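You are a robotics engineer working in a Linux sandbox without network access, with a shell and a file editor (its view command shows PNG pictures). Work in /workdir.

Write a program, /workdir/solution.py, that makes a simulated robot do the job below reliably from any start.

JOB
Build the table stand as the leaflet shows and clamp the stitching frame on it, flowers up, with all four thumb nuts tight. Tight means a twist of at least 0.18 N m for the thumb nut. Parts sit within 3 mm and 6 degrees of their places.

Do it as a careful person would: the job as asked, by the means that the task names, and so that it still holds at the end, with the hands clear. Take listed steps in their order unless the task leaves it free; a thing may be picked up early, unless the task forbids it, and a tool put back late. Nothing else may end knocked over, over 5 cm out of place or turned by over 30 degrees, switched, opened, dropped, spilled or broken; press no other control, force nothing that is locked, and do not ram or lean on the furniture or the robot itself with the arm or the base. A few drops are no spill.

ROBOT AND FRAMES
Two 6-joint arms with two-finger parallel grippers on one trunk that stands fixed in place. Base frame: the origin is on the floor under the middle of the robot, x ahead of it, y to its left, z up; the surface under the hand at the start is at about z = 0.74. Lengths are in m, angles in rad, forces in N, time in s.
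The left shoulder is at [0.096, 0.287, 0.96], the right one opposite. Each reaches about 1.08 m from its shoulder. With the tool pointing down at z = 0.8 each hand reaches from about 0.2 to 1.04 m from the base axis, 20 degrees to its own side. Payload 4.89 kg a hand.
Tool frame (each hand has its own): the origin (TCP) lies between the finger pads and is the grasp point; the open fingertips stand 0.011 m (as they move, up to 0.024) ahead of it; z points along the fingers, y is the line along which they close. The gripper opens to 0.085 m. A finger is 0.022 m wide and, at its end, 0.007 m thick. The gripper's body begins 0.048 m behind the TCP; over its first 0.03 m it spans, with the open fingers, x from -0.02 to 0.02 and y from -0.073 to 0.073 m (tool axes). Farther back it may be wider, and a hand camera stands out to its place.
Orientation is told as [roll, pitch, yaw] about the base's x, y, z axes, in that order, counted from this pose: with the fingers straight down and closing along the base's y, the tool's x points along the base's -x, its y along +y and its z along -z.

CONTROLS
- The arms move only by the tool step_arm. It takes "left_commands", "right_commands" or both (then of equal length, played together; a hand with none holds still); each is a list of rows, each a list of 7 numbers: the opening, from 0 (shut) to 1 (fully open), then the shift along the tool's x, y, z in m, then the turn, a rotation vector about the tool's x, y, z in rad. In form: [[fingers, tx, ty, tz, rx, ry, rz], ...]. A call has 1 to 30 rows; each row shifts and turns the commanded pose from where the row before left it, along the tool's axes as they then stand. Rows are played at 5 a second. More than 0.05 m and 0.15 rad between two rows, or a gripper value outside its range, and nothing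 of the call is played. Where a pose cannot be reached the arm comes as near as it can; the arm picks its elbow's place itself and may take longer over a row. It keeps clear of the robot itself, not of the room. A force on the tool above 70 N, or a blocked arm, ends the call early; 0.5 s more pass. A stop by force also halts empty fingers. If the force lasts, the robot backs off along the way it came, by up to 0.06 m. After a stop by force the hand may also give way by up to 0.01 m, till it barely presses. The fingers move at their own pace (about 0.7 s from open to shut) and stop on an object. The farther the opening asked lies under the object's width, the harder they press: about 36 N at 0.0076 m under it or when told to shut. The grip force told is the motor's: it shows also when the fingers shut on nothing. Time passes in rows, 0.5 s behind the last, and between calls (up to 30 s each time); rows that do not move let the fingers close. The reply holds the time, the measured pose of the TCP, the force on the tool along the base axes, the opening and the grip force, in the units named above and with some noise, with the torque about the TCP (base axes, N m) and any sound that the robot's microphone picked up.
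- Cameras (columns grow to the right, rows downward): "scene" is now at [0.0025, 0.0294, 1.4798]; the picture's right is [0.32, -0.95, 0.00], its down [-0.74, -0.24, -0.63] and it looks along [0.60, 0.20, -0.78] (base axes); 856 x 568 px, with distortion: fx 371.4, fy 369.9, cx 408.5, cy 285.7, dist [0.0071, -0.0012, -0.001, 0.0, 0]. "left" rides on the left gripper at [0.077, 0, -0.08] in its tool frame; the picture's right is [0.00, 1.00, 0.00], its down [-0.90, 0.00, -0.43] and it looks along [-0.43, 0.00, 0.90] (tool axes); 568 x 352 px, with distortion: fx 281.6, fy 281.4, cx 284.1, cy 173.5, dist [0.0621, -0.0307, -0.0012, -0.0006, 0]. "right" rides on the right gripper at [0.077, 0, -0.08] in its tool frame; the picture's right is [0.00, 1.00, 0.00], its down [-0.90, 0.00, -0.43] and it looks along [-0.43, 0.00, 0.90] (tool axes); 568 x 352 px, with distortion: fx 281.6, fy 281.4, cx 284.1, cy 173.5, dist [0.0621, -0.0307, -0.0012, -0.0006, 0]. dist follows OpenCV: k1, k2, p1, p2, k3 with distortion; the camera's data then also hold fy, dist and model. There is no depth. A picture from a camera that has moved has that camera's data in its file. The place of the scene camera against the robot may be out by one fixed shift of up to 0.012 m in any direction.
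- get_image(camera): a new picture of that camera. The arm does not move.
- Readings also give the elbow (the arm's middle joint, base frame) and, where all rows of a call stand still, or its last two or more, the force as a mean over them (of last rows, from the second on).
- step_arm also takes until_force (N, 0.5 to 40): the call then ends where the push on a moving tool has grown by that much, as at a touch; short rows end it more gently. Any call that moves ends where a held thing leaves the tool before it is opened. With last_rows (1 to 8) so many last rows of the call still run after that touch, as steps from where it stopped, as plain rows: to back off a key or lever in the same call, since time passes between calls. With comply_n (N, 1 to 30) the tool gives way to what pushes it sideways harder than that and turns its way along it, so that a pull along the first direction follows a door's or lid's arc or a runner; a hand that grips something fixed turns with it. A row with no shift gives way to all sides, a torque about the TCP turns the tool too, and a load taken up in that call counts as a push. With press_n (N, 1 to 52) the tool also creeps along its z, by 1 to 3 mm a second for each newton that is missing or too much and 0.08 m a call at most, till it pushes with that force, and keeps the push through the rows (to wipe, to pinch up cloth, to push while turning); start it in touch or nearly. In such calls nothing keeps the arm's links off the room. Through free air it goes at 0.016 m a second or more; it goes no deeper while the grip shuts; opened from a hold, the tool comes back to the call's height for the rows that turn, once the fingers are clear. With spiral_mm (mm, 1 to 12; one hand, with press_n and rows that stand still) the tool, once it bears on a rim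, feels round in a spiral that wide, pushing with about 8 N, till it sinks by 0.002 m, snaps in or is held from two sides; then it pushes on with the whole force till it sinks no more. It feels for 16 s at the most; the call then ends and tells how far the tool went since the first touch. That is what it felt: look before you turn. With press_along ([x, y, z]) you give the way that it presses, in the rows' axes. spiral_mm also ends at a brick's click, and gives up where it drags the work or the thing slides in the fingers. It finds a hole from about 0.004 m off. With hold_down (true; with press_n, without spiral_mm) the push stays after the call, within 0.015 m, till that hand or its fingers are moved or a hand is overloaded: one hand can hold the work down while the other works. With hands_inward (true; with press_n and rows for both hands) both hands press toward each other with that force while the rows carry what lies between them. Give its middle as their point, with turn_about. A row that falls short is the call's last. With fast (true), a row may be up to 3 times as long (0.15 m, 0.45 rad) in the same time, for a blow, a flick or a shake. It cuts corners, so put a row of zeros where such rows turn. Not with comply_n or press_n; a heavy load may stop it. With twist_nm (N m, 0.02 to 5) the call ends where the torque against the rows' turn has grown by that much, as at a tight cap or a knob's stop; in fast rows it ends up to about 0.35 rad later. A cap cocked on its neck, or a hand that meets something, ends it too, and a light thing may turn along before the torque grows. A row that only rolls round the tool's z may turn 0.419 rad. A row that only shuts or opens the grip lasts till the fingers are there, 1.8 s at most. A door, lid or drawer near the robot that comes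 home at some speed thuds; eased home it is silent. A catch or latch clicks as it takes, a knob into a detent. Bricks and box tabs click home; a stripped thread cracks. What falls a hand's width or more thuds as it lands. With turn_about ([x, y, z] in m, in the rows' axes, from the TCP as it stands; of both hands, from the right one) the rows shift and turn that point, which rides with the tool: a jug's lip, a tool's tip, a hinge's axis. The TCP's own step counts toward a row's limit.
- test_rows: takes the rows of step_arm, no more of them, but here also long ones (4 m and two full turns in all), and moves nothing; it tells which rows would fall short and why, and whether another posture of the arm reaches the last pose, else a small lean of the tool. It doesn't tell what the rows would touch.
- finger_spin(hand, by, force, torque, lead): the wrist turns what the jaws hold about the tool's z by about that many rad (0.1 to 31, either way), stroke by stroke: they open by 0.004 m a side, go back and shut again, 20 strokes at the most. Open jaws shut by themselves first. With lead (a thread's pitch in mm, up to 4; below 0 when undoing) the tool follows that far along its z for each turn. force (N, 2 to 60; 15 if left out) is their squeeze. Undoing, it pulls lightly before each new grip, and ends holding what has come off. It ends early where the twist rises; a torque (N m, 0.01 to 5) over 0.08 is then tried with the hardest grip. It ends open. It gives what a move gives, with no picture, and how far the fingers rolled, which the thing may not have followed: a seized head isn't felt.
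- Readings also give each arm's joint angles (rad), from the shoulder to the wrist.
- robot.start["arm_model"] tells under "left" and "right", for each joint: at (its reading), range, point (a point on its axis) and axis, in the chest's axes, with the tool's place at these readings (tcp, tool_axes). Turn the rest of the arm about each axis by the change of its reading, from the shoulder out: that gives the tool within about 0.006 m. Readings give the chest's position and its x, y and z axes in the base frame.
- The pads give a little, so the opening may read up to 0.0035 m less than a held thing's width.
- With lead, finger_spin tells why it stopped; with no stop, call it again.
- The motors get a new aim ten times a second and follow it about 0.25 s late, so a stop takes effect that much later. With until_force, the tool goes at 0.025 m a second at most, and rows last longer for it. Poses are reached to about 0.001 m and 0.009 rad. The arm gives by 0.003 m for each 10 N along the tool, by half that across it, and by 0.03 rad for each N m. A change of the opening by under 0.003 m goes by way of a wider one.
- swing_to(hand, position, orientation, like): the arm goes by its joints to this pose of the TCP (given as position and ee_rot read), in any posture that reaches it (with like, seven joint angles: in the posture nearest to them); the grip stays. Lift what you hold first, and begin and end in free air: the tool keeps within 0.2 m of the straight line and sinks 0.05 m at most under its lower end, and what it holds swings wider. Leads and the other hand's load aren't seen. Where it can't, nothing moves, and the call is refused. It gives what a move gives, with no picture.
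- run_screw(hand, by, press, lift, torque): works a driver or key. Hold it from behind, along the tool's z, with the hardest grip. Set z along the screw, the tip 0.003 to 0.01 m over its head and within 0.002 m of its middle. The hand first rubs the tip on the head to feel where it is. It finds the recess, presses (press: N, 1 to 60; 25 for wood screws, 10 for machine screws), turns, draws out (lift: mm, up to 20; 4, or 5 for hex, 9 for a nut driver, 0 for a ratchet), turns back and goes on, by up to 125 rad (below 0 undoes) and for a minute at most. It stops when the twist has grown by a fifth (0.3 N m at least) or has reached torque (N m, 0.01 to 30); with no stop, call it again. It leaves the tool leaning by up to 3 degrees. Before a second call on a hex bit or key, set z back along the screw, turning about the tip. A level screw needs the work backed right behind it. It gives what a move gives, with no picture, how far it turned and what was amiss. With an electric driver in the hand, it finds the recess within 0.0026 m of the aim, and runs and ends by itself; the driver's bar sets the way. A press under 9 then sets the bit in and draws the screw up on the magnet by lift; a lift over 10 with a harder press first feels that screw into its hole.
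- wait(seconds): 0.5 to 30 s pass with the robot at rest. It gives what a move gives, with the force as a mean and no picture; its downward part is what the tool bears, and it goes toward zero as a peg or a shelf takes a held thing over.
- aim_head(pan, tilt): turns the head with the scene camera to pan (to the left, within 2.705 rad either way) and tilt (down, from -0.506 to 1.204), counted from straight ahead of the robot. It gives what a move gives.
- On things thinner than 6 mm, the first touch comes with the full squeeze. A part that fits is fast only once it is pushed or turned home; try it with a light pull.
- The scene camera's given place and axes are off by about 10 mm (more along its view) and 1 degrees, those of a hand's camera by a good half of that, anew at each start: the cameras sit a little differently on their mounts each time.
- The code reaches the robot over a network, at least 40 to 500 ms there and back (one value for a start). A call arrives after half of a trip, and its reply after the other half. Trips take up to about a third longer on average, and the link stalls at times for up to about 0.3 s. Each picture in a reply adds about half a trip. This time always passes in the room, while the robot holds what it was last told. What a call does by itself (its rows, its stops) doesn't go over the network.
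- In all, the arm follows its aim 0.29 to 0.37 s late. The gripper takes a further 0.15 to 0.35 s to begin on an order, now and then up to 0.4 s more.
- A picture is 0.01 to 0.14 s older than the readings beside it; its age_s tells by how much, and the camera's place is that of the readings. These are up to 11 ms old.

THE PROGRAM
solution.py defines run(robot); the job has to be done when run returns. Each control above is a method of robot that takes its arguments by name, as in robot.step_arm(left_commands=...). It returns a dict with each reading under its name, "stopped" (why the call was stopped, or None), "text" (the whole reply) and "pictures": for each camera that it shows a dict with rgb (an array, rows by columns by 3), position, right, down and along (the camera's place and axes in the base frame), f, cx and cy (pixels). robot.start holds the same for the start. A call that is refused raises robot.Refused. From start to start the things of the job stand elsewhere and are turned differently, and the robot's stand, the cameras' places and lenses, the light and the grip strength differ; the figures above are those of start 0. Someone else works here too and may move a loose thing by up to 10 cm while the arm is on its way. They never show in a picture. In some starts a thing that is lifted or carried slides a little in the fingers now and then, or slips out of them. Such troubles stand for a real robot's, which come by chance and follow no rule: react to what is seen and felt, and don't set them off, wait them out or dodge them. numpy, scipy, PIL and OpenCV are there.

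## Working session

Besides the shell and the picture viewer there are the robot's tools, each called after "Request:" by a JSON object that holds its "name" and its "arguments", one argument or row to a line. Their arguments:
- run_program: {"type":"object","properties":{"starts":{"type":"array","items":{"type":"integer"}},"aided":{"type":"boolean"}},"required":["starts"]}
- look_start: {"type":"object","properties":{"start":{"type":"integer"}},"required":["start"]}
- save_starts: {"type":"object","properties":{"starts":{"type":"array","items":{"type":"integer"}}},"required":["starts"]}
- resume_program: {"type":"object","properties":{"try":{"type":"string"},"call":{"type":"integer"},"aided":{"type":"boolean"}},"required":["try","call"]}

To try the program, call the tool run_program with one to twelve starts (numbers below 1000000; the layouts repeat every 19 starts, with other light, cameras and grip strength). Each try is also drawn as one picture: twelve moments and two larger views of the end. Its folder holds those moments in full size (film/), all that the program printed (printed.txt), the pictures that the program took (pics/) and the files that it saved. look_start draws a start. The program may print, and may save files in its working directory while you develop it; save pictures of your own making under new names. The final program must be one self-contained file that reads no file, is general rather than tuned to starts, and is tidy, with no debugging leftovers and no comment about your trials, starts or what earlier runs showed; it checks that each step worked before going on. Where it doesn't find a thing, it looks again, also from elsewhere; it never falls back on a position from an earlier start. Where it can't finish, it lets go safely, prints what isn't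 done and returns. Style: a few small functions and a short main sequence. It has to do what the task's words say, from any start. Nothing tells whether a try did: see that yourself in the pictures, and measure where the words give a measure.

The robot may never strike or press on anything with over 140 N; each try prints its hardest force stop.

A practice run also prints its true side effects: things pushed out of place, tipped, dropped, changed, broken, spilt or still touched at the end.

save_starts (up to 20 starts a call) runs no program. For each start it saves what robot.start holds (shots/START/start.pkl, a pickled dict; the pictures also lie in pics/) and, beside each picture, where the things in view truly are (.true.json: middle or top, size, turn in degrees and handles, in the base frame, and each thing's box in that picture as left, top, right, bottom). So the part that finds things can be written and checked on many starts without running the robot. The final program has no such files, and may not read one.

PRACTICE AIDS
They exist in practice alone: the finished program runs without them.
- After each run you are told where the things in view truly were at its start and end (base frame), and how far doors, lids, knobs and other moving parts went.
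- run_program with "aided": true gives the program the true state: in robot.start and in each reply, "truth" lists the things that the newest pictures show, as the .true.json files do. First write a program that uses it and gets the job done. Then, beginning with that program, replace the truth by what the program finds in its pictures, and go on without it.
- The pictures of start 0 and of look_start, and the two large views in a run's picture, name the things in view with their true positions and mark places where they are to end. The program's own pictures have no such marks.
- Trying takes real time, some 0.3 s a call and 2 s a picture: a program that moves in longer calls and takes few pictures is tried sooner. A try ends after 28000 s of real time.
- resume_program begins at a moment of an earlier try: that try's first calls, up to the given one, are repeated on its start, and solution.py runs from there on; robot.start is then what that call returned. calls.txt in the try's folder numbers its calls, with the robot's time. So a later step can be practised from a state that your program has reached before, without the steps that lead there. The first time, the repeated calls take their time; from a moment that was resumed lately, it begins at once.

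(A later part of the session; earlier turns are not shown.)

```bash
cd /workdir && cat src/c_vision.py
```

```text
# ---------------------------------------------------------------- seeing

COLOURS = ['clear', 'wood', 'brass', 'white', 'teal', 'red', 'table']
BIT = {colour: 1 << k for k, colour in enumerate(COLOURS)} | {'any': 1, 'hole': 1, 'flower': 32}
MOUNT = pose((0.077, 0, -0.08), (0, np.radians(-25.5), 0)) @ mm(yaw=90)


def tint_of(rgb):
    return np.log((rgb[..., ::2] + 4) / (rgb[..., 1:2] + 4))


def camera_pose(picture):
    axes = np.array([picture['right'], picture['down'], picture['along']]).T
    return pose(picture['position'], Rotation.from_matrix(axes).as_rotvec())


class Camera:
    """A hand camera: its lens, the correction found for its mount, and the table's tint in it."""

    def __init__(self, picture):
        self.fix, self.tints = np.eye(4), []
        self.K = np.array([[picture['f'], 0, picture['cx']], [0, picture['fy'], picture['cy']], [0, 0, 1]])
        self.size = picture['rgb'].shape[1::-1]
        self.unbend = cv2.initUndistortRectifyMap(self.K, np.array(picture['dist'], float), None, self.K, self.size, cv2.CV_32FC2)[0]
        self.inside = ((self.unbend > 3) & (self.unbend < np.subtract(self.size, 4))).all(2)

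    def clear_of_fingers(self, width):
        pixels = np.stack(np.meshgrid(*(np.arange(1.5, n, 4) for n in self.size), 1), -1)
        mount = MOUNT @ self.fix
        rays = carry(mount, pixels.reshape(-1, 3) @ inv(self.K).T)
        hidden = gripper(round(width * 1000)).entries(mount[:3, 3], rays)[:, 4:].min(1) < 1
        hidden = cv2.dilate(hidden.reshape(pixels.shape[:2]).astype(np.uint8), np.ones((3, 3)))
        return self.inside & (cv2.resize(hidden, self.size, interpolation=cv2.INTER_NEAREST) == 0)

    def learn_tint(self, view):
        """The table is the greenest of the large surfaces."""
        pixels = view.image[::4, ::4].reshape(-1, 3)
        tint = tint_of(pixels[pixels[:, 1] > 60])
        self.tints.append(np.median(tint[tint[:, 0] <= np.percentile(tint[:, 0], 15)], 0))


class View:
    """One picture of a hand camera."""

    def __init__(self, picture, camera, width):
        self.camera, self.width, self.told = camera, width, camera_pose(picture)
        self.tool = self.told @ inv(MOUNT)
        self.picture = picture  # dev
        image = cv2.remap(picture['rgb'].astype(np.float32), camera.unbend, None, cv2.INTER_CUBIC, borderMode=cv2.BORDER_REPLICATE)
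        self.image = np.maximum(cv2.GaussianBlur(image, (0, 0), 0.6), 0)

    @property
    def T(self):
        return self.told @ self.camera.fix

    def labels(self):
        """One bit a pixel for each of COLOURS."""
        red, blue = np.moveaxis(tint_of(self.image) - np.median(self.camera.tints, 0).astype(np.float32), -1, 0)
        glare = self.image[..., :2].max(2) > 240
        kinds = [True, (red > 0.13) & (red < 0.85) & (blue < 0.1) | glare, (blue < -0.3) & (red < 0.6) & (red > -0.05) | glare,
                 (red > -0.03) & (red < 0.3) & (blue > 0.02) | glare, red < -0.15, red > 0.65, (abs(red) < 0.1) & (abs(blue) < 0.16)]
        return sum(np.uint8(1 << k) * kind for k, kind in enumerate(kinds)) * self.camera.clear_of_fingers(self.width)

    def project(self, points):
        T = self.T
        local = (points - T[:3, 3]) @ (T[:3, :3] @ self.camera.K.T)
        return (local[:, :2] / np.maximum(local[:, 2:], 1e-3)).astype(np.float32)

    def labels_at(self, points, others=()):
        """The labels where these points show; 0 where they are hidden or outside the picture."""
        if not len(points):
            return np.zeros(0, np.uint8)
        labels = cv2.remap(self.labels, self.project(points)[None], None, cv2.INTER_NEAREST)[0]
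        eye = self.T[:3, 3]
        for other in others:
            labels[other.hides(eye, points)] = 0
        return labels

    def in_the_way(self, thing, others):
        """Those of the other things that may hide some of this one."""
        others = [other for other in others if other is not thing]
        rays = np.array([t.middle - self.T[:3, 3] for t in [thing, *others]])
        size = np.arcsin(np.minimum(np.array([t.shape.radius for t in [thing, *others]]) / norm(rays, axis=1), 1))
        apart = np.arccos(np.clip(unit(rays) @ unit(rays[0]), -1, 1))
        return list(itertools.compress(others, (apart < size + size[0])[1:]))

    def shown(self, thing, others):
        """Indices of the thing's edge points that should show in this picture."""
        i = thing.shape.edges_from(thing.own(self.T[:3, 3]))
        return i[self.labels_at(carry(thing.T, thing.shape.points[i]), self.in_the_way(thing, others)) > 0]

    def match(self, thing, i, reach):
        """For these edge points: place, pixels per metre across the edge, offset and strength of the nearest edge."""
        points, along = carry(thing.T, thing.shape.points[i]), thing.shape.tangents[i] @ thing.T[:3, :3].T
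        across = unit(np.cross(points - self.T[:3, 3], along))
        pixels = self.project(points)
        step, run = self.project(points + across * 1e-3) - pixels, unit(self.project(points + along * 1e-3) - pixels)
        normal = run[:, ::-1] * np.float32([1, -1])
        offsets = np.arange(-reach - 1, reach + 1.1, 0.5, dtype=np.float32)
        line = pixels[:, None] + offsets[:, None] * normal[:, None]
        a, b, c = (cv2.remap(self.image, line + k * run[:, None], None, cv2.INTER_LINEAR, borderMode=cv2.BORDER_REPLICATE)
                   for k in (-1, 0, 1))
        profile = (a + b + c) / 3
        slope = norm(profile[:, 2:] - profile[:, :-2], axis=2)
        before, here, after, offsets = slope[:, :-2], slope[:, 1:-1], slope[:, 2:], offsets[2:-2]
        peak = (here >= after) & (here > before) & (here > norm(a - c, axis=2)[:, 2:-2])
        k = np.arange(len(i)), np.argmax(peak * np.sqrt(here) * np.exp(-(offsets / reach) ** 2), 1)
        offset = offsets[k[1]] + 0.25 * (before[k] - after[k]) / np.minimum(before[k] - 2 * here[k] + after[k], -1e-6)
        scale = 1e3 * (step * normal).sum(1, keepdims=True)
        return points, across * scale, np.where(peak[k], offset, 0), peak[k] * np.clip((here[k] - 2) / 10, 0, 1)

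    def colours_agree(self, thing, others):
        """For each inner point of the thing that shows, whether it has its colour; holes have to be dark, flowers count more."""
        points, wanted = carry(thing.T, thing.shape.inner), thing.shape.colours_from(thing.own(self.T[:3, 3]))
        labels = self.labels_at(points, [o for o in self.in_the_way(thing, others) if o.gaps(points).min() > 0])
        agree, holes = labels & [BIT[colour] for colour in wanted] > 0, wanted == 'hole'
        if holes.any() and not holes.all():
            light = cv2.remap(self.image, self.project(points)[None], None, cv2.INTER_LINEAR)[0].sum(1)
            agree[holes] = light[holes] < 0.85 * np.median(light[~holes])
        return np.repeat(agree, (labels > 0) * np.where(wanted == 'flower', 4, 1))


FLAT = (0.02, 0.02, 0, 0, 0, 0.3)
FREE = (0.02, 0.02, 0.004, 0.1, 0.1, 0.3)


def fit(thing, views, spread=FLAT, others=(), reaches=(6, 4, 3, 2, 2), frame=None, camera=None):
    """Move the thing till its edges lie on those in the pictures; `spread` says how freely along and about
    the axes of `frame`. With a camera, its correction is found too."""
    frame = pose(thing.middle) if frame is None else frame
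    spread = np.r_[spread, np.repeat([0.01, 0.02], 3) * (camera is not None)]
    start, fix, x = inv(frame) @ thing.T, camera and camera.fix, np.zeros(12)
    for n, reach in enumerate(reaches):
        if n % 3 == 0:
            shown = [(view, i) for view in views if len(i := view.shown(thing, others))]
        if not shown:
            break
        rows = []
        for view, i in shown:
            points, across, offset, strength = view.match(thing, i, reach)
            levers = [np.c_[across @ T[:3, :3], np.cross(points - T[:3, 3], across) @ T[:3, :3]] for T in (frame, view.T)]
            rows.append(np.c_[levers[0], -levers[1], offset, strength])
        rows = np.concatenate(rows)
        J, offset, step = rows[:, :12] * spread, rows[:, 12], np.zeros(12)
        for width in (1.0, 0.6, 0.4, 0.3, 0.25):
            weight = rows[:, 13] / (1 + ((offset - J @ step) / (reach * width)) ** 2)
            step = np.linalg.solve(J.T @ (weight[:, None] * J) + np.eye(12), J.T @ (weight * offset) - x)
        x += step
        thing.move_to(frame @ pose(*np.split((x * spread)[:6], 2)) @ start)
        if camera:
            camera.fix = fix @ pose(*np.split((x * spread)[6:], 2))
    return thing


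def likeness(thing, views, others=()):
    """From 0 to 1, how well the pictures show the thing there: its edges, weighed by its colours."""
    edges, colours = [], []
    for view in views:
        i = view.shown(thing, others)
        if len(i):
            _, _, offset, strength = view.match(thing, i, 2)
            edges += list(np.minimum(2 * strength, 1) * np.exp(-(offset / 1.5) ** 2))
            colours += list(view.colours_agree(thing, others))
    return float(sum(edges) / (len(edges) + 6) * (0.2 + 0.8 * (sum(colours) + 0.5) / (len(colours) + 1)))


def best_fit(thing, starts, views, spread, others=(), frame=None):
    """The likeness and the pose of the best of the fits from these starting poses."""
    fits = [fit(Thing(thing.kind, T, thing.shape), views, spread, others, (10, 6, 4, 3, 2, 2), frame) for T in starts]
    return max(((likeness(seen, views, others), seen.T) for seen in fits), key=lambda pair: pair[0])


def best_views(thing, views, others, count=5):
    """The nearest of the pictures that show much of the thing."""
    points = carry(thing.T, thing.shape.skin[::max(1, len(thing.shape.skin) // 30)]) + 0.002 * UP
    worth = [(view.labels_at(points, view.in_the_way(thing, others)) > 0).mean() / norm(view.T[:3, 3] - thing.middle)
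             for view in views]
    return [views[k] for k in np.argsort(worth)[::-1][:count] if worth[k] > 0.25 * max(worth)]


class Mosaic:
    """Pictures laid over each other on level planes, to look for a shape at every place and turn."""
    CELL, WAYS = 0.002, 8

    def __init__(self, views, low, high):
        self.views, self.low, self.planes = views, np.array(low), {}
        self.size = np.ceil((high - self.low) / self.CELL).astype(int)

    def flatten(self, view, z):
        """The window of cells that a picture shows on a plane, and there its edge directions and labels."""
        T, K = view.T, view.camera.K
        rays = np.c_[rect(*view.camera.size) + K[:2, 2], np.ones(4)] @ (T[:3, :3] @ inv(K)).T
        ends = np.clip(rays[:, :2] / np.maximum(-rays[:, 2:], 1e-3), -1.1, 1.1) * (T[2, 3] - z) + T[:2, 3]
        low, high = np.clip((np.array([ends.min(0), ends.max(0)]) - self.low) / self.CELL, 0, self.size).astype(int)
        if (high - low).min() < 3:
            return np.s_[:0, :0], 0, 0
        cells = np.c_[[0, self.CELL, 0], [self.CELL, 0, 0], [*self.low + low * self.CELL, z] - T[:3, 3]]
        rgb, labels = (cv2.warpPerspective(image, K @ T[:3, :3].T @ cells, (high - low)[::-1], flags=how | cv2.WARP_INVERSE_MAP)
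                       for image, how in ((view.image, cv2.INTER_LINEAR), (view.labels, cv2.INTER_NEAREST)))
        gx, gy = (cv2.Sobel(rgb, -1, *d, scale=1 / 8) for d in ((0, 1), (1, 0)))
        xx, yy, xy = (product @ np.ones(3, np.float32) for product in (gx * gx, gy * gy, gx * gy))
        return np.s_[low[0]:high[0], low[1]:high[1]], np.array([xx - yy, 2 * xy]) / (xx + yy + 60) * (labels > 0), labels

    def plane(self, z):
        """Maps (0 to 255) of edges in each direction and of each colour at this height."""
        if z not in self.planes:
            turns, votes = np.zeros((2, *self.size), np.float32), np.zeros((len(COLOURS), *self.size), np.uint8)
            for view in self.views:
                window, edges, labels = self.flatten(view, z)
                turns[:, *window] += edges
                for k in range(len(COLOURS)):
                    votes[k][window] += (labels >> k) & 1
            share = 255 / (votes[0] + np.float32(0.3))
            ways, blunt = np.arange(self.WAYS, dtype=np.float32) * 2 * np.pi / self.WAYS, 0.3 * np.hypot(*turns)
            edges = [np.maximum(0, turns[0] * np.cos(a) + turns[1] * np.sin(a) - blunt) / 0.7 for a in ways]
            self.planes[z] = {name: (share * m).astype(np.uint8) for name, m in [*enumerate(edges), *zip(COLOURS, votes)]}
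        return self.planes[z]

    def bare_spots(self, z):
        """The middles of the widest bare places of the table."""
        room, spots = cv2.distanceTransform((self.plane(z)['table'] > 80).astype(np.uint8), cv2.DIST_L2, 5) * self.CELL, []
        while room.max() > 0.03:
            peak = np.unravel_index(room.argmax(), room.shape)
            spots.append(self.low + np.multiply(peak, self.CELL))
            cv2.circle(room, (int(peak[1]), int(peak[0])), 45, 0, -1)
        return spots

    def guesses(self, shape, rest, others=(), turns=2 * np.pi, slack=0):
        """Poses of the shape, resting as given and clear of the other things, the likeliest first."""
        above = Thing('', rest, shape).own(rest[:3, 3] + (1e-4, 2e-4, 50))
        i = shape.edges_from(above)
        i, colours = i[np.unique(np.linspace(0, len(i) - 1, 90).astype(int))], shape.colours_from(above)
        inner = np.isin(colours, COLOURS)
        points, along = carry(rest, np.r_[shape.points[i], shape.inner[inner]]), shape.tangents[i] @ rest[:3, :3].T
        heights, reach = np.round(points[:, 2] / 0.006) * 0.006, norm(points[:, :2], axis=1).max()
        stride = 1 + (reach > 0.06)
        cell, best = stride * self.CELL, np.zeros(self.size // stride, np.float32)
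        pad, turn = int(reach / cell) + 2, np.zeros_like(best)

        @functools.lru_cache(None)
        def layer(z, name):
            grown = cv2.dilate(self.plane(z)[name], np.ones((2 * (stride + slack) - 1,) * 2))
            return np.pad(grown[::stride, ::stride], pad).astype(np.uint16)

        def mean(cells, heights, names):
            total = np.zeros(best.shape, np.uint16)
            for (x, y), z, name in zip(cells, heights, names):
                total += layer(z, name)[x:x + best.shape[0], y:y + best.shape[1]]
            return total * np.float32(1 / 255 / max(len(names), 1))

        for yaw in np.arange(0, turns, 1.5 * cell / reach):
            cells = np.round(carry(pose(turn=UP * yaw), points)[:, :2] / cell).astype(int) + pad
            ways = np.round((np.arctan2(along[:, 1], along[:, 0]) + yaw + np.pi / 2) * self.WAYS / np.pi).astype(int) % self.WAYS
            score = mean(cells, heights, ways)
            for colour in set(colours[inner]):
                k = len(i) + np.flatnonzero(colours[inner] == colour)
                score *= 0.1 + np.minimum(1.6 * mean(cells[k], heights[k], [colour] * len(k)), 1)
            turn[score > best] = yaw
            best = np.maximum(best, score)
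        peaks = np.argwhere((best == cv2.dilate(best, np.ones((7, 7)))) & (best > 0.03))
        peaks = peaks[np.argsort(-best[*peaks.T])[:300]]
        things = (Thing('', pose((*self.low + peak * cell, 0), UP * turn[*peak]) @ rest, shape) for peak in peaks)
        return (thing.T for thing in things if not any(thing.overlaps(other) for other in others))

    def search(self, model, outline, rests, others, count, least):
        """Up to `count` things like the model that the pictures show, the likeliest first."""
        spins = [model.kind in ROUND and lean_of(rest) < 0.1 for rest in rests]
        guesses = [self.guesses(outline, rest, others, 1e-3 if spin else 2 * np.pi) for rest, spin in zip(rests, spins)]
        found, kept = [], []
        for rank in range(2 * count + 10):
            for T, spin in zip((next(guess, None) for guess in guesses), spins):
                if T is not None:
                    middle, views = pose(Thing('', T, outline).middle), best_views(Thing('', T, model.shape), self.views, others)
                    for half_turn in (0, np.pi)[:2 - spin]:
                        thing = Thing(model.kind, middle @ pose(turn=UP * half_turn) @ inv(middle) @ T, model.shape)
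                        fit(thing, views, FLAT, others, (4, 3, 2) if outline is model.shape else (12, 8, 6, 4, 3, 2))
                        found.append((likeness(thing, views, others), thing))
            kept = []
            for score, thing in sorted(found, key=lambda pair: -pair[0]):
                if score > least and not any(thing.overlaps(other) for _, other in kept):
                    kept.append((score, thing))
            if rank > count and len(kept) >= count and kept[count - 1][0] > least + 0.12:
                break
        log('  search', model.kind, rank, [(round(s, 2), pp(t.T, 0)) for s, t in kept[:count + 1]])
        return [thing for _, thing in kept[:count]]
```

```bash
cd /workdir && cat src/d_arm.py src/e_plan.py
```

```text
# ---------------------------------------------------------------- arms

class Setback(Exception):
    """A step did not work."""


class Arm:
    """One arm: its readings, the pose last asked of it, and what it holds."""

    def __init__(self, robot, side):
        self.robot, self.side, self.sign = robot, side, 1 if side == 'left' else -1
        self.foot = np.add(robot.start['chest position'], robot.start['arm_model'][side]['point'][0])
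        self.bias = robot.start[f'{side}_position'] - (camera_pose(robot.start['pictures'][side]) @ inv(MOUNT))[:3, 3]
        self.note(robot.start)
        self.aim, self.doubt, self.opening, self.parked = self.tool, 0.25, 0.085, False
        self.load, self.gripped = None, 0
        self.camera = Camera(robot.start['pictures'][side])
        self.park = pose((0.36, self.sign * 0.66, 1.08)) @ DOWN

    def note(self, reply):
        place, turn, self.force, self.torque, self.width = (
            np.array(reply[f'{self.side}_{key}']) for key in ('position', 'ee_rot', 'force', 'ft_torque', 'gripper_width'))
        self.tool, self.stopped = pose(place - self.bias, Rotation.from_euler('xyz', turn).as_rotvec()) @ DOWN, reply['stopped']
        self.time = reply['time_s']  # dev
        return reply

    def posture(self, T):
        """For tool poses: the reach to spare, the wrist's roll, the arm's heading, and its joints from the hand to the elbow."""
        x, z = T[..., :3, 0], T[..., :3, 2]
        wrist = T[..., :3, 3] - 0.242 * z - self.foot
        heading = np.arctan2(wrist[..., 1], wrist[..., 0]) + self.sign * np.arcsin(0.134 / np.maximum(norm(wrist[..., :2], axis=-1), 0.14))
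        left = level(heading + np.pi / 2)
        out = unit(cross(z, left))
        knee = wrist - 0.1 * out
        end = knee + self.sign * 0.134 * left
        far = norm(end, axis=-1)
        bend = np.arccos(np.clip((0.425 ** 2 + far ** 2 - 0.392 ** 2) / (2 * 0.425 * far), -1, 1))[..., None]
        elbow = 0.425 * unit(np.cos(bend) * end + np.sin(bend) * cross(end, left))
        spare = np.min([0.817 - far, far - 0.2, 0.3 - 0.3 * abs((z * left).sum(-1))], 0)
        roll = np.arctan2(-(x * cross(out, z)).sum(-1), -(x * out).sum(-1))
        return spare, roll, heading, np.stack([wrist + 0.07 * z, wrist - 0.02 * z, knee - 0.02 * out, end, elbow], -2) + self.foot

    def spare(self, T):
        spare, roll = self.posture(T)[:2]
        return np.minimum(spare, 0.5 * (3.0 - abs(roll)))

    def between(self, start, end, step=0.048, turn=0.13):
        """Poses from start to end on a straight line, with the wrist never rolling through its limit."""
        ends = []
        for T in (start, end):
            axis = np.cross(-UP, T[:3, 2])
            lean = unit(axis) * np.arctan2(norm(axis), -T[2, 2])
            about = sum(self.posture(T)[1:3])
            ends.append(np.r_[T[:3, 3], lean[:2], about + wrap(turn_of(pose(turn=-lean) @ T @ DOWN)[2] - about)])
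        way = ends[1] - ends[0]
        count = int(max(norm(way[:3]) / step, (norm(way[3:5]) + abs(way[5])) / turn)) + 1
        return [pose(c[:3], (*c[3:5], 0)) @ pose(turn=UP * c[5]) @ DOWN for c in np.linspace(*ends, count + 1)[1:]]

    def play(self, poses, **options):
        """Send the tool through these poses; False if the move was stopped."""
        for k in range(0, len(poses), 30):
            rows = []
            for T in poses[k:k + 30]:
                step, self.aim = inv(self.aim) @ T, T
                rows.append(np.round([self.opening / 0.085, *step[:3, 3], *turn_of(step)], 7).tolist())
            self.note(self.robot.step_arm(**{f'{self.side}_commands': rows}, **options))
            dev_trace(self, poses[k:k + 30], options)  # dev
            if self.stopped:
                log('   stopped', self.stopped[:100], self.force, pp(self.tool), self.width)
                self.take_up()
                return False
        return True

    def take_up(self):
        """After a stop or a move that the robot steered, the aim is where the tool is, less what the arm gives."""
        self.aim = shifted(self.tool, -0.00015 * (self.force + self.tool[:3, 2] * (self.tool[:3, 2] @ self.force)))
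        self.doubt = 0.25

    def move(self, *targets, step=0.048, **options):
        """Move through free air and come to rest. The longer the way, the more of the miss is taken into the aim."""
        poses = [self.aim]
        for target in targets:
            poses += self.between(poses[-1], target, step)
        self.doubt += 0.01 + (2 * norm(poses[-1][:3, 3] - poses[0][:3, 3])) ** 2
        if not self.play(poses[1:] + poses[-1:] * 2, **options):
            raise Setback(f'the {self.side} arm was stopped: {self.stopped}')
        miss, share = inv(self.aim) @ self.tool, self.doubt / (self.doubt + 0.3)
        log('      miss', (self.tool - self.aim)[:3, 3] * 1000, np.degrees(turn_of(self.tool @ inv(self.aim))), round(share, 2), level=2)
        if norm(miss[:3, 3]) > 0.004 or norm(turn_of(miss)) > 0.012:
            return self.take_up()
        self.aim, self.doubt = self.aim @ pose(miss[:3, 3] * share), self.doubt * (1 - share)

    def grip(self, opening):
        self.opening = opening
        self.play([self.aim])

    def look(self):
        view = View(self.robot.get_image(camera=self.side)['pictures'][self.side], self.camera, float(self.width))
        log('      mount', pp(inv(self.tool) @ view.tool, 2), level=2)
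        dev_view(view, self.side)  # dev
        return view

    def looking(self, eye, target, heading=0.0):
        """The tool pose from which the camera looks at the target."""
        along = unit(np.subtract(target, eye))
        right = unit(np.cross(level(heading), along))
        T = pose(eye)
        T[:3, :3] = np.c_[right, np.cross(along, right), along]
        return T @ inv(MOUNT)

    def room(self, poses, openings, things, enough, least):
        """How far hand and arm keep from the table and the things at these tool poses; no closer look below `least`."""
        joints = self.posture(poses)[3]
        links = np.linspace(joints[:, :-1], joints[:, 1:], 7).reshape(-1, 3)
        gap = min(enough, links[:, 2].min() - TABLE - 0.055, *(thing.gap_from(links, 0.05 + enough) - 0.05 for thing in things))
        for T, opening in zip(poses, openings):
            if gap < least:
                break
            hand = Thing('hand', T, gripper(round(opening * 1000)))
            gap = min(gap, hand.low[2] - TABLE + 0.001, *(hand.gap_to(thing, gap) for thing in things))
        return gap

    def carried(self, T):
        """What the hand holds, as it would stand at this tool pose."""
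        return Thing(self.load.kind, T @ self.load.T)

    def is_free(self, poses, things):
        """Whether arm, hand and load pass these poses well above the table and clear of the things."""
        loads = [self.carried(T) for T in poses if self.load]
        return (min([poses[:, 2, 3].min() - 0.025] + [load.low[2] for load in loads]) > TABLE + 0.045
                and self.room(poses, itertools.repeat(max(self.width, self.opening)), things, 0.013, 0.012) > 0.012
                and all(load.gap_to(thing, 0.013) > 0.012 for load in loads for thing in things))

    def travel(self, target, things):
        """Go up, across and down to the target, no higher than the things on the way ask for."""
        lowest = min(self.aim[2, 3], target[2, 3])
        for height in np.arange(lowest, 1.25, 0.02):
            up, over = (shifted(T, UP * max(0, height - T[2, 3])) for T in (self.aim, target))
            way = np.array([up] + self.between(up, over, 0.02, 0.15))
            if self.is_free(way, things):
                log('   travel', self.side, round(height, 3), 'spare', self.posture(way)[0].min().round(3), level=2)
                return self.move(*[T for T in (up, over) if height > lowest], target)
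        raise Setback(f'no free way for the {self.side} arm')


# ---------------------------------------------------------------- choosing grips

# A grip: its point (mm), the axis it closes along, the width there, how far the fingertips reach past the point,
# and how far the hand is set towards the camera's side so that the part's end shows.
Grip = collections.namedtuple('Grip', 'point axis width bite offset', defaults=[0])
# A part: how deep it goes in (mm), how many turns of it are alike, what it goes on, its grips,
# and the ways it can lie (roll and pitch in degrees), upright first.
Part = collections.namedtuple('Part', 'depth turns base grips rests')
PARTS = {
    'dish': Part(6, 2, 'board', [Grip((0, 0, 18), 1, 41.9, 7)] + [Grip((38.3 * s, 0, 19), 0, 3, 7) for s in BOTH] +
                 [Grip((0, 19.5 * s, 19), 1, 3, 7) for s in BOTH], [(0, 0), (90, 0), (180, 0)]),
    'pincushion': Part(13, 24, 'board', [Grip((0, 0, 24), 0, 40, 5.5)], [(0, 0), (45.4, 0), (90, 0), (180, 0)]),
    'leg': Part(15, 4, 'board', [Grip((0, 0, 93), k, 24, 10) for k in (0, 1)], [(0, 0), (90, 0)]),
    'side bar': Part(43, 1, 'leg', [Grip((0, 0, 8), 0, 39, 5, 15)], [(0, 0), (180, 0)]),
    'frame': Part(8, 1, 'side bar', [Grip((0, 67 * y, 9), 1, 16, 4, 40) for y in BOTH], [(0, 0)]),
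    'toe clamp': Part(27, 1, 'leg', [Grip((0, 9, 11), 0, 24, 6)], [(0, 0), (0, 90), (0, -90), (180, 0)]),
    'thumb nut': Part(7, 24, 'leg', [Grip((0, 0, 11), 0, 25.5, 6)], [(0, 0), (90, 0), (180, 0)]),
    'chart post': Part(15, 2, 'board', [Grip((0, 0, 149), 1, 14, 7)], [(0, 0), (90, 0)]),
    'card': Part(12, 2, 'chart post', [Grip((0, 0, 54), 1, 1.5, 10)], [(0, 0), (90, 0)]),
}
TILTS = np.radians([0, 12, -12, 25, -25, 35, -35, 45, -45, 55, -55, 64, -64])
Move = collections.namedtuple('Move', 'cost arm hold width opening goal')


def resting(kind, rest, z):
    """The pose of a part that lies so on a surface at this height, its middle over the origin."""
    T = pose(turn=Rotation.from_euler('xy', rest, degrees=True).as_rotvec())
    corners = carry(T, SHAPES[kind].corners)
    return shifted(T, (*-(T[:3, :3] @ SHAPES[kind].middle)[:2], z - corners[:, 2].min()))


def holds(part, tilt):
    """Tool poses, in the part's frame, that grip it with the fingers closing level; each with the width gripped."""
    down = -part.T[2, :3]
    for grip in PARTS[part.kind].grips:
        axes = [np.eye(3)[grip.axis]]
        if part.kind in ROUND:
            first = np.arctan2(down[0], -down[1])
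            axes = [level(first + a) for a in np.arange(12 if abs(down[2]) > 0.95 else 1) * np.pi / 12]
        for y in (sign * axis for axis in axes for sign in BOTH if abs(axis @ down) < 0.2):
            z = unit(down - y * (down @ y))
            nearest = np.eye(3)[np.argmax(abs(z))] * np.sign(z[np.argmax(abs(z))])
            z = nearest if nearest @ z > 0.97 else z
            T = pose((grip.point + np.cross(y, z) * grip.offset) / 1000)
            T[:3, :3] = np.c_[np.cross(y, z), y, z]
            for bite in {grip.bite, grip.bite - 7 * abs(np.sin(tilt))}:
                yield T @ pose(turn=(0, tilt, 0)) @ pose(UP * (bite / 1000 - fingertip(grip.width / 1000))), grip.width / 1000


def backed(T, by):
    return T @ pose(-UP * by)


def strain(arm, T, part, width, opening, things):
    """What speaks against gripping or letting go of the part with the tool here; inf if it can't be done."""
    poses = np.array([T, T] + [backed(T, by) for by in (0.03, 0.06, 0.1)] + [shifted(T, UP * by) for by in (0.03, 0.06, 0.1, 0.14)])
    spare = arm.spare(np.r_[poses, [shifted(T, UP * (0.925 - part.low[2]))]]).min()
    if spare < 0.012 or Thing('hand', T, gripper(round(opening * 1000))).gap_to(part, 0.001) < 0.0005:
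        return np.inf
    gap = arm.room(poses, [width] + [opening] * 4 + [width] * 4, things, 0.01, 0.0015)
    return np.inf if gap < 0.0015 else 0.6 * (1 - gap / 0.01) ** 2 + 10 * max(0, 0.05 - spare) + 0.8 * lean_of(T)


def plan_move(arms, part, goals, things):
    """The easiest way to take the part from where it is to one of these poses, or None."""
    things, best, bound, known = [thing for thing in things if thing is not part], None, np.inf, {}
    steepest = 0.03 if part.kind == 'thumb nut' and goals[0, 2, 3] > TABLE + 0.1 else 1.15
    near_part, near_goal = ([t for t in things if t.is_near(at, 0.3)] for at in (part, Thing(part.kind, goals[0])))
    for tilt, arm in itertools.product(TILTS, arms):
        for hold, width in sorted(holds(part, tilt), key=lambda hold: (part.T @ hold[0])[:3, 0] @ (arm.foot - part.middle) > 0):
            ends, cost = goals @ hold, 0.1 * (arm.sign < 0) + 0.6 * (width < 0.005)
            least = 0.8 * lean_of(ends)
            if cost + 0.8 * lean_of(part.T @ hold) + least.min() >= bound:
                continue
            fit_for = np.flatnonzero((-ends[:, 2, 2] > np.cos(steepest)) & (arm.spare(ends) > 0.012))
            if not len(fit_for):
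                continue
            narrow = strain(arm, part.T @ hold, part, width, width + 0.009, near_part) + 0.15
            if cost + narrow - 0.15 + least.min() >= bound:
                continue
            pick, opening = min((narrow, width + 0.009), (strain(arm, part.T @ hold, part, width, width + 0.018, near_part), width + 0.018))
            for k in fit_for[np.argsort(abs(arm.posture(ends[fit_for])[1]))]:
                key = arm.side, *np.round(ends[k], 3).ravel()
                if cost + pick + least[k] < bound and key not in known:
                    known[key] = strain(arm, ends[k], Thing(part.kind, goals[k]), width, width + 0.008, near_goal)
                if cost + pick + known.get(key, np.inf) < bound:
                    best = Move(cost + pick + known[key], arm, hold, width, opening, goals[k])
                    bound = best.cost - 0.04
    return best


def alike(kind, goal):
    """The poses in which the part looks the same as at the goal."""
    return np.array([goal @ mm(yaw=360 * k / PARTS[kind].turns) for k in range(PARTS[kind].turns)])


# Where the parts go, in the leaflet's order, from the middle of the board's underside; y points away from the dish.
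STEPS = [
    ('dish', [mm(-40, -112, 16)]),
    ('pincushion', [mm(55, -112, 9)]),
    ('leg', [mm(x, y, 7) for x, y in POSTS]),
    ('side bar', [mm(119.5 * x, 0, 112, 90 - 90 * x) for x in BOTH]),
    ('frame', [mm(0, 0, 124)]),
    ('toe clamp', [mm(x, np.sign(y) * 86, 128, 90 - 90 * np.sign(y)) for x, y in POSTS]),
    ('thumb nut', [mm(x, y, 148) for x, y in POSTS]),
    ('chart post', [mm(0, 122, 7)]),
    ('card', [mm(0, 122, 152)]),
]
```

```bash
cd /workdir && cat src/f_bench.py src/g_job.py
```

```text
# ---------------------------------------------------------------- knowing where things are

LOOSE = {'frame': 1, 'side bar': 2, 'dish': 1, 'pincushion': 1, 'holder': 1, 'toe clamp': 4, 'thumb nut': 4}
AREA = (0.25, -0.5), (1.1, 0.85)


class Bench:
    """The two arms and what is known of the things on the table."""

    def __init__(self, robot):
        self.arms = [Arm(robot, side) for side in ('left', 'right')]
        self.board = Thing('board', np.eye(4))
        self.all = [self.board, Thing('leaflet', np.eye(4))]
        for rack, *contents in RACKS:
            self.all += [rack := Thing(*rack)] + [Thing(kind, T, on=rack) for kind, T in contents]
        self.all += [Thing(kind, np.eye(4)) for kind, count in LOOSE.items() for _ in range(count)]
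        self.lost, self.spots = [thing for thing in self.all if not thing.on], []
        self.arm, self.held = self.arms[0], None

    def known(self, *without):
        """The things whose places are known, but for these and what rides on them."""
        gone = [*self.lost, *without]
        return [thing for thing in self.all if thing not in gone and thing.on not in gone and thing is not self.held]

    def whole(self, base):
        """A thing and what rides on it, as one."""
        riders = [(thing.shape, inv(base.T) @ thing.T) for thing in self.all if thing.on is base]
        return Thing(base.kind, base.T, joined([(base.shape, np.eye(4))] + riders) if riders else base.shape)

    def shift(self, base, T):
        change = T @ inv(base.T)
        for thing in self.all:
            if base in (thing, thing.on):
                thing.move_to(change @ thing.T)

    def lose(self, thing):
        thing.on = None
        self.lost += [thing] * (thing not in self.lost)

    def found(self, thing, T):
        self.shift(thing, T)
        self.lost.remove(thing)

    def use(self, arm=None):
        """Take the other arm out of the way."""
        for other in self.arms:
            if other is not arm and not other.parked:
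                other.travel(other.park, self.known())
            other.parked = other is not arm
        self.arm = arm
        return arm

    def survey(self, arm):
        """Pictures of this arm's half of the table from high up."""
        views, rows = [], [(0.45, 0), (0.58, 0.06), (0.68, 0.15)]
        self.use(arm).opening = 0 if arm.load else 0.085
        for y, order in zip((0.15 + 0.43 * arm.sign, 0.13 + 0.15 * arm.sign), (1, -1)):
            for x, ahead in rows[::order]:
                arm.travel(arm.looking((x, y, 1.15), (x + ahead, y, TABLE)), self.known())
                views.append(arm.look())
        return views

    def circle(self, arm, point):
        """Pictures of a place from four sides."""
        views, toward = [], unit((arm.foot - point) * (1, 1, 0))
        self.use(arm).opening = 0 if arm.load else 0.085
        for turn, back in ((-1.9, 0.12), (-0.6, 0.2), (0.6, 0.06), (1.9, 0.12)):
            heading = np.arctan2(-toward[1], -toward[0]) + turn
            for k, height in itertools.product(np.arange(0, 0.4, 0.02), (1.06, 1.12)):
                eye = point * (1, 1, 0) + k * toward - back * level(heading) + UP * height
                T = arm.looking(eye, point + 0.3 * k * toward - 0.02 * level(heading), heading)
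                if arm.spare(T) > 0.02 and arm.is_free(T[None], self.known()):
                    arm.travel(T, self.known())
                    views.append(arm.look())
                    break
        return views

    def find_board(self, camera, views):
        """The bare board, as a camera shows it that is still to be corrected."""
        found = []
        for T in itertools.islice(Mosaic(views, *AREA).guesses(self.board.shape, pose(UP * TABLE), (), np.pi / 2, 3), 4):
            board = fit(Thing('board', T), views, reaches=(12, 8, 6, 4, 3), camera=camera)
            found.append((likeness(board, views), board.T))
            camera.fix = np.eye(4)
        log('  board', [(round(s, 2), pp(T)) for s, T in found])
        return max(found, key=lambda pair: pair[0], default=(0, None))

    def calibrate(self, arm):
        """Survey the table, and correct the hand camera by the board's edges, seen from all sides."""
        views, spread = self.survey(arm), (0.02, 0.02, 0.003, 0, 0, 0.1)
        for view in views:
            arm.camera.learn_tint(view)
        score, T = self.find_board(arm.camera, views) if self.board in self.lost else (1, self.board.T)
        if score < 0.45:
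            raise Setback('the board is not found')
        near = self.circle(arm, T[:3, 3] + 0.011 * UP)
        board = fit(Thing('board', T), near, spread, reaches=(16, 12, 8, 6, 4), camera=arm.camera)
        board = max((Thing('board', board.T @ mm(yaw=90 * k)) for k in range(4)), key=lambda thing: likeness(thing, near))
        fit(board, views + near, spread, reaches=(4, 3, 2, 2, 2), camera=arm.camera)
        log('  calibrated', arm.side, pp(board.T), round(likeness(board, near), 2), pp(arm.camera.fix))
        if likeness(board, near) < 0.75:
            arm.camera.fix = np.eye(4)
            self.lose(self.board)
            raise Setback('the board is not where it was seen')
        if self.board in self.lost:
            self.found(self.board, board.T)
        for view in views + near:
            del view.labels
        return views + near

    def rests(self, kind, thorough):
        """The ways in which a thing may lie on the table, in the holder, on the board or on the frame's cloth."""
        ways = PARTS[kind].rests if kind in PARTS and (thorough or kind == 'pincushion') else [(0, 0)]
        heights = [0] + [0.022] * (thorough and kind in PARTS)
        heights += [0.127] * (thorough and any(thing.kind == 'frame' and thing.on for thing in self.all))
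        places = [*itertools.product(ways, heights)] + [((0, 0), 0.007)] * (kind == 'pincushion')
        return [resting(kind, way, self.board.T[2, 3] + height) for way, height in places]

    def seek(self, views, thorough):
        """Look for the lost things in these pictures."""
        mosaic = Mosaic(views, *AREA)
        for kind in dict.fromkeys(thing.kind for thing in self.lost):
            lost = [thing for thing in self.lost if thing.kind == kind]
            outline, least = (LEAFLET_FOOT, 0.25) if kind == 'leaflet' else (SHAPES[kind], 0.45 + 0.05 * thorough)
            found = mosaic.search(self.whole(lost[0]), outline, self.rests(kind, thorough), self.known(), len(lost), least)
            for thing, seen in zip(lost, found):
                self.found(thing, seen.T)
        return mosaic

    def get_to_know(self):
        """Correct both cameras, then find every thing and the bare places of the table."""
        views = []
        for arm in self.arms:
            views += keep_trying(3, self.calibrate, arm)
        self.spots = self.seek(views, False).bare_spots(self.board.T[2, 3])
        if self.lost:
            self.seek(views, True)

    def review(self, views):
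        """Drop from the known things those that these pictures should show but don't, and look for them anew."""
        for base in sorted(self.known(), key=lambda thing: bool(thing.on)):
            if base.on is self.board or base not in self.known():
                continue
            whole, others = self.whole(base), self.known(base)
            near = best_views(whole, views, others, 3)
            if near and len(near[0].shown(whole, others)) > 0.25 * len(whole.shape.edges_from(whole.own(near[0].T[:3, 3]))) + 12:
                score = likeness(fit(whole, near, FLAT, others), near, others)
                log('  review', base.kind, round(score, 2), pp(inv(base.T) @ whole.T))
                if score > (0.2 if base.kind == 'leaflet' else 0.3 if base.on else 0.45):
                    self.shift(base, whole.T)
                else:
                    self.lose(base)
        if self.lost:
            self.seek(views, True)

    def look_again(self, kind):
        """Look round the hand's place, and over the whole table if the stand or a part of this kind is still missing."""
        views = self.circle(self.arm, self.arm.tool[:3, 3] * (1, 1, 0) + UP * TABLE)
        self.review(views)
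        if any(thing.kind in (kind, 'board') and thing is not self.held for thing in self.all if thing not in self.known()):
            first = self.arm
            self.review(views + [view for arm in sorted(self.arms, key=lambda arm: arm is first) for view in self.survey(arm)])


def keep_trying(times, action, *arguments):
    for left in range(times)[::-1]:
        try:
            return action(*arguments)
        except Setback as setback:
            log('SETBACK', setback)
            if not left:
                raise


# ---------------------------------------------------------------- picking and putting

def misfit(part, T):
    """How far the part is from this pose: its shift in metres and its turn in radians."""
    turn = turn_of(inv(T) @ part.T)
    return norm(part.middle - Thing(part.kind, T).middle), norm(turn[:2] if part.kind in ROUND else turn)


def sighted(thing, view, firm, loose, others=(), frame=None, trust=1.2):
    """The thing as the picture shows it, and how well. It is given the looser spread only where that fits clearly better."""
    def fitted(T, spread):
        seen = fit(Thing(thing.kind, T), [view], spread, others, (10, 6, 4, 3, 2, 2), frame)
        return likeness(seen, [view], others), seen

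    held, about = fitted(thing.T, firm), pose(thing.middle) if frame is None else frame
    changes = [(0, 0)] if held[0] > 0.6 or frame is None else itertools.product((0, 0.005, 0.01), (0, -0.2, 0.2))
    starts = (shifted(about, -UP * slide) @ pose(turn=(0, pitch, 0)) @ inv(about) @ thing.T for slide, pitch in changes)
    free = max((fitted(T, loose) for T in starts), key=lambda pair: pair[0])
    log('     firm', round(held[0], 2), pp(inv(about) @ held[1].T @ inv(thing.T) @ about), 'free', round(free[0], 2), pp(inv(about) @ free[1].T @ inv(thing.T) @ about))
    dev_fit(thing, held[1], free[1], others)  # dev
    return free if free[0] > trust * held[0] else held


def measure(bench, part, view):
    """Correct a lying part's pose by a close picture; True if it was about right."""
    spin, tilt = 0.2 * (part.kind not in ROUND or lean_of(part.T) > 0.2), 0.06 * (part.kind == 'card')
    log('  seen')
    score, seen = sighted(part, view, (0.004, 0.004, 0, tilt, tilt, spin), (0.004, 0.004, 0.002, 0.1, 0.1, spin), bench.known(part))
    if score < 0.35:
        raise Setback(f'the {part.kind} is not where it was')
    shift, turn = misfit(seen, part.T)
    part.move_to(seen.T)
    return shift < 0.004 and turn < 0.08


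def pick(bench, part, move):
    """Look at the part from close by, grip it and lift it off."""
    arm = bench.use(move.arm)
    arm.opening = move.opening
    arm.travel(backed(part.T @ move.hold, 0.075), bench.known())
    if not measure(bench, part, arm.look()):
        arm.move(backed(part.T @ move.hold, 0.075))
        measure(bench, part, arm.look())
    T = part.T @ move.hold
    arm.move(backed(T, 0.05), T, until_force=8)
    miss = (inv(T) @ arm.tool)[:3, 3] * (1, 0, 1)
    arm.grip(0)
    log('  gripped', round(float(arm.width) * 1000, 1), 'of', move.width * 1000, 'miss', miss * 1000, arm.force, arm.time)
    if not max(move.width - 0.004, 0.0007) < arm.width < move.width + 0.003:
        raise Setback(f'the {part.kind} is not in the grip')
    bench.held, part.on = part, None
    arm.load, arm.gripped = Thing(part.kind, inv(move.hold @ pose(miss))), float(arm.width)
    arm.move(shifted(arm.aim, UP * 0.03), step=0.011)


def measure_in_hand(arm, view, trust=1.2):
    """Correct where the held part sits in the fingers; gives it as it stands in the room."""
    roll = 0.04 if arm.load.kind == 'frame' else 0.002
    log('  in hand')
    score, held = sighted(arm.carried(view.tool), view, (0.002, 0.0002, 0, roll, 0, 0.003), (0.002, 0.0002, 0.002, roll, 0.05, 0.003),
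                          (), view.tool, trust)
    if score < 0.35:
        raise Setback(f'the {held.kind} is not seen in the hand')
    arm.load.move_to(inv(view.tool) @ held.T)
    return held


def measure_stand(bench, view, held):
    """Correct the stand's pose by the board and what is plugged into it."""
    firm = [bench.board] + [t for t in bench.known() if t.on is bench.board and PARTS[t.kind].base == 'board']
    others = [thing for thing in bench.known() if thing not in firm] + [held]
    stand = Thing('board', bench.board.T, joined([(t.shape, inv(bench.board.T) @ t.T) for t in firm], 0.004))
    fit(stand, [view], (0.001, 0.001, 0, 0, 0, 0.005), others, (6, 4, 3, 2, 2))
    score = likeness(stand, [view], others)
    log('  stand', round(score, 2), len(view.shown(stand, others)), pp(inv(bench.board.T) @ stand.T, 2))
    if score < 0.35:
        raise Setback('the stand is not where it was')
    bench.shift(bench.board, stand.T)


def peck(arm, T, depth):
    """Feel for the opening round where it was seen, with the tool to end at T; gives the pose at which it is found."""
    arm.move(shifted(T, UP * (depth + 0.003)), step=0.01)
    force, torque, wide = arm.force, arm.torque, arm.load.shape.radius > 0.1
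    for k in range(9):
        here = shifted(T, 0.0005 * np.sqrt(k) * level(2.4 * k))
        above, below = (shifted(here, UP * (depth + z)) for z in (0.003, -0.0052))
        arm.play([above] * 2 * (k > 0) + arm.between(above, below, 0.003) + [below] * 2)
        push, twist = arm.force[2] - force[2], norm(arm.torque - torque)
        log('    peck', k, pp(pose(-T[:3, 3]) @ arm.tool @ inv(T) @ pose(T[:3, 3]), 2), 'F', arm.force - force, 'M', arm.torque - torque, arm.time)
        if arm.stopped:
            raise Setback(f'the {arm.side} arm was stopped: {arm.stopped}')
        sunk = T[2, 3] + depth - arm.tool[2, 3]
        if push < 3 and twist < 0.12 if wide else push < 2.5 or sunk > 0.001 + push / 3300:
            return here
        arm.play([above])


def lower(arm, T):
    """Lower the load till it sits with the tool at T; False if it sticks higher up."""
    for force in (10, 20):
        arm.play(arm.between(arm.aim, shifted(T, -0.0015 * UP), 0.003) + [shifted(T, -0.0015 * UP)] * 2, until_force=force)
        log('    lower', pp(pose(-T[:3, 3]) @ arm.tool @ inv(T) @ pose(T[:3, 3]), 2), arm.force, arm.torque, arm.time)
        if arm.tool[2, 3] < T[2, 3] + (0.002 if force == 10 else 0.004):
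            return True
    return False


def screw_on(arm, T, depth):
    """Set the nut on the stud and turn it down till it is tight."""
    arm.move(shifted(T, UP * (depth + 0.003)), step=0.01)
    force = arm.force
    arm.play([shifted(T, UP * (depth - z)) for z in (0, 0.002, 0.002, 0.002)])
    log('    on stud', (arm.tool - T)[:3, 3] * 1000, arm.force - force)
    for _ in range(5):
        reply = arm.note(arm.robot.finger_spin(hand=arm.side, by=31, force=15, torque=0.26, lead=1))
        arm.take_up()
        log('    spin', (arm.tool - T)[:3, 3] * 1000, arm.force, arm.torque, arm.width, arm.time, arm.stopped, tail(reply))
        if arm.stopped or 'stopped' in reply['text']:
            break
    return arm.width > 0.02


def let_go(bench, T, on=None):
    """Leave the held part at this pose and draw back."""
    arm, part = bench.arm, bench.held
    part.move_to(T)
    arm.load, bench.held, part.on = None, None, on
    arm.grip(max(arm.gripped + 0.008, arm.width))
    arm.move(backed(arm.aim, 0.025), backed(arm.aim, 0.085), step=0.03)


def put(bench, place):
    """Fit the held part into its place on the stand, and see that it sits there."""
    arm, part = bench.arm, bench.held
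    depth = PARTS[part.kind].depth / 1000

    def seated():
        return bench.board.T @ place @ inv(arm.load.T)

    arm.travel(shifted(seated(), UP * (depth + 0.015)), bench.known())
    for round_ in range(3):
        view = arm.look()
        measure_stand(bench, view, measure_in_hand(arm, view, 1.0 if round_ else 1.2))
        if part.kind == 'thumb nut':
            if screw_on(arm, seated(), depth):
                break
            raise Setback('the nut did not take')
        T = peck(arm, seated(), depth)
        if T is not None and lower(arm, T):
            break
        arm.move(shifted(seated(), UP * (depth + 0.015)), step=0.01)
    else:
        raise Setback(f'the {part.kind} does not go in')
    goal = bench.board.T @ place
    let_go(bench, goal, bench.board)
    spin = 0.1 * (part.kind not in ROUND)
    log('  placed', arm.time)
    score, seen = sighted(part, arm.look(), (0.002, 0.002, 0, 0, 0, spin), (0.002, 0.002, 0.003, 0.05, 0.05, spin), bench.known(part))


def plan_set_down(bench, part, goals):
    """A move to a bare place of the table from which the part can go on to one of the goals, or None."""
    things, height = bench.known(part), bench.board.T[2, 3]
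    for rest, spot in itertools.product(PARTS[part.kind].rests[:-1] or [(0, 0)], bench.spots[:5]):
        stops = [pose((*spot, 0), UP * yaw) @ resting(part.kind, rest, height) for yaw in np.arange(12) * np.pi / 6]
        stops = [T for T in stops if all(Thing(part.kind, T).gap_to(thing) > 0.01 for thing in things)]
        while stops and (move := plan_move(bench.arms, part, np.array(stops), things)):
            if plan_move(bench.arms, Thing(part.kind, move.goal), goals, things):
                return move
            stops = [T for T in stops if not np.allclose(T, move.goal)]


def set_down(bench, goal):
    """Put the held part on the table."""
    arm = bench.arm
    arm.travel(shifted(goal @ inv(arm.load.T), UP * 0.02), bench.known())
    measure_in_hand(arm, arm.look())
    T = goal @ inv(arm.load.T)
    arm.play(arm.between(arm.aim, shifted(T, UP * 0.004), 0.005) + [shifted(T, UP * z / 1000) for z in range(3, -5, -1)], until_force=4)
    let_go(bench, goal)


def choose(bench, kind, place):
    """The part of this kind that is easiest to move, its move, and whether that ends at the place or on the table."""
    goals = alike(kind, bench.board.T @ place)
    parts = [thing for thing in bench.known() if thing.kind == kind and thing.on is not bench.board]
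    moves = [(part, move) for part in parts if (move := plan_move(bench.arms, part, goals, bench.known()))]
    if moves:
        return *min(moves, key=lambda pair: pair[1].cost), True
    for part in parts:
        if move := plan_set_down(bench, part, goals):
            return part, move, False
    raise Setback(f'no {kind} can be taken')


def recover(bench, kind):
    """After a setback: free the hand from where it is, and look at the place again."""
    arm = bench.arm
    arm.note(arm.robot.wait(seconds=1))
    arm.take_up()
    if arm.load and arm.width > 0.6 * arm.gripped:
        arm.move(shifted(arm.aim, UP * 0.04), step=0.01)
    else:
        if bench.held:
            bench.lose(bench.held)
        arm.load = bench.held = None
        arm.grip(min(max(arm.opening, arm.width + 0.008), 0.085))
        arm.move(backed(arm.aim, 0.06), step=0.02)
    bench.look_again(kind)


def mount(bench, kind, place):
    """Take one part of this kind to this place of the stand, by way of the table if it needs another grip."""
    for _ in range(7):
        try:
            if not bench.held:
                part, move, direct = choose(bench, kind, place)
                goal = inv(bench.board.T) @ move.goal
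                log(kind, pp(place, 0), direct, round(move.cost, 2), move.arm.side, pp(part.T), pp(inv(move.hold)), round(move.opening, 3), '' if direct else pp(move.goal))
                pick(bench, part, move)
            if direct:
                return put(bench, goal)
            set_down(bench, move.goal)
        except Setback as setback:
            log('SETBACK', str(setback)[:150], bench.arm.time)
            recover(bench, kind)
    raise Setback(f'the {kind} could not be fitted')


def run(robot):
    robot = dev_start(robot)  # dev
    bench = Bench(robot)
    if not dev_restore(bench):  # dev
        bench.get_to_know()
    for kind, places in STEPS:
        for place in sorted(places, key=lambda T: -norm((bench.board.T @ T)[:3, 3] - bench.arms[0].foot)):
            if any(t.on is bench.board and t.kind == kind and norm((bench.board.T @ place - t.T)[:3, 3]) < 0.02 for t in bench.all): continue  # dev
            dev_save(bench, kind)  # dev
            if kind == STOP_AT: return  # dev
            try:
                mount(bench, kind, place)
            except Setback as setback:
                dev_save(bench, kind)  # dev
                return print('not done:', setback)
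    dev_save(bench, kind)  # dev
    bench.use()
```

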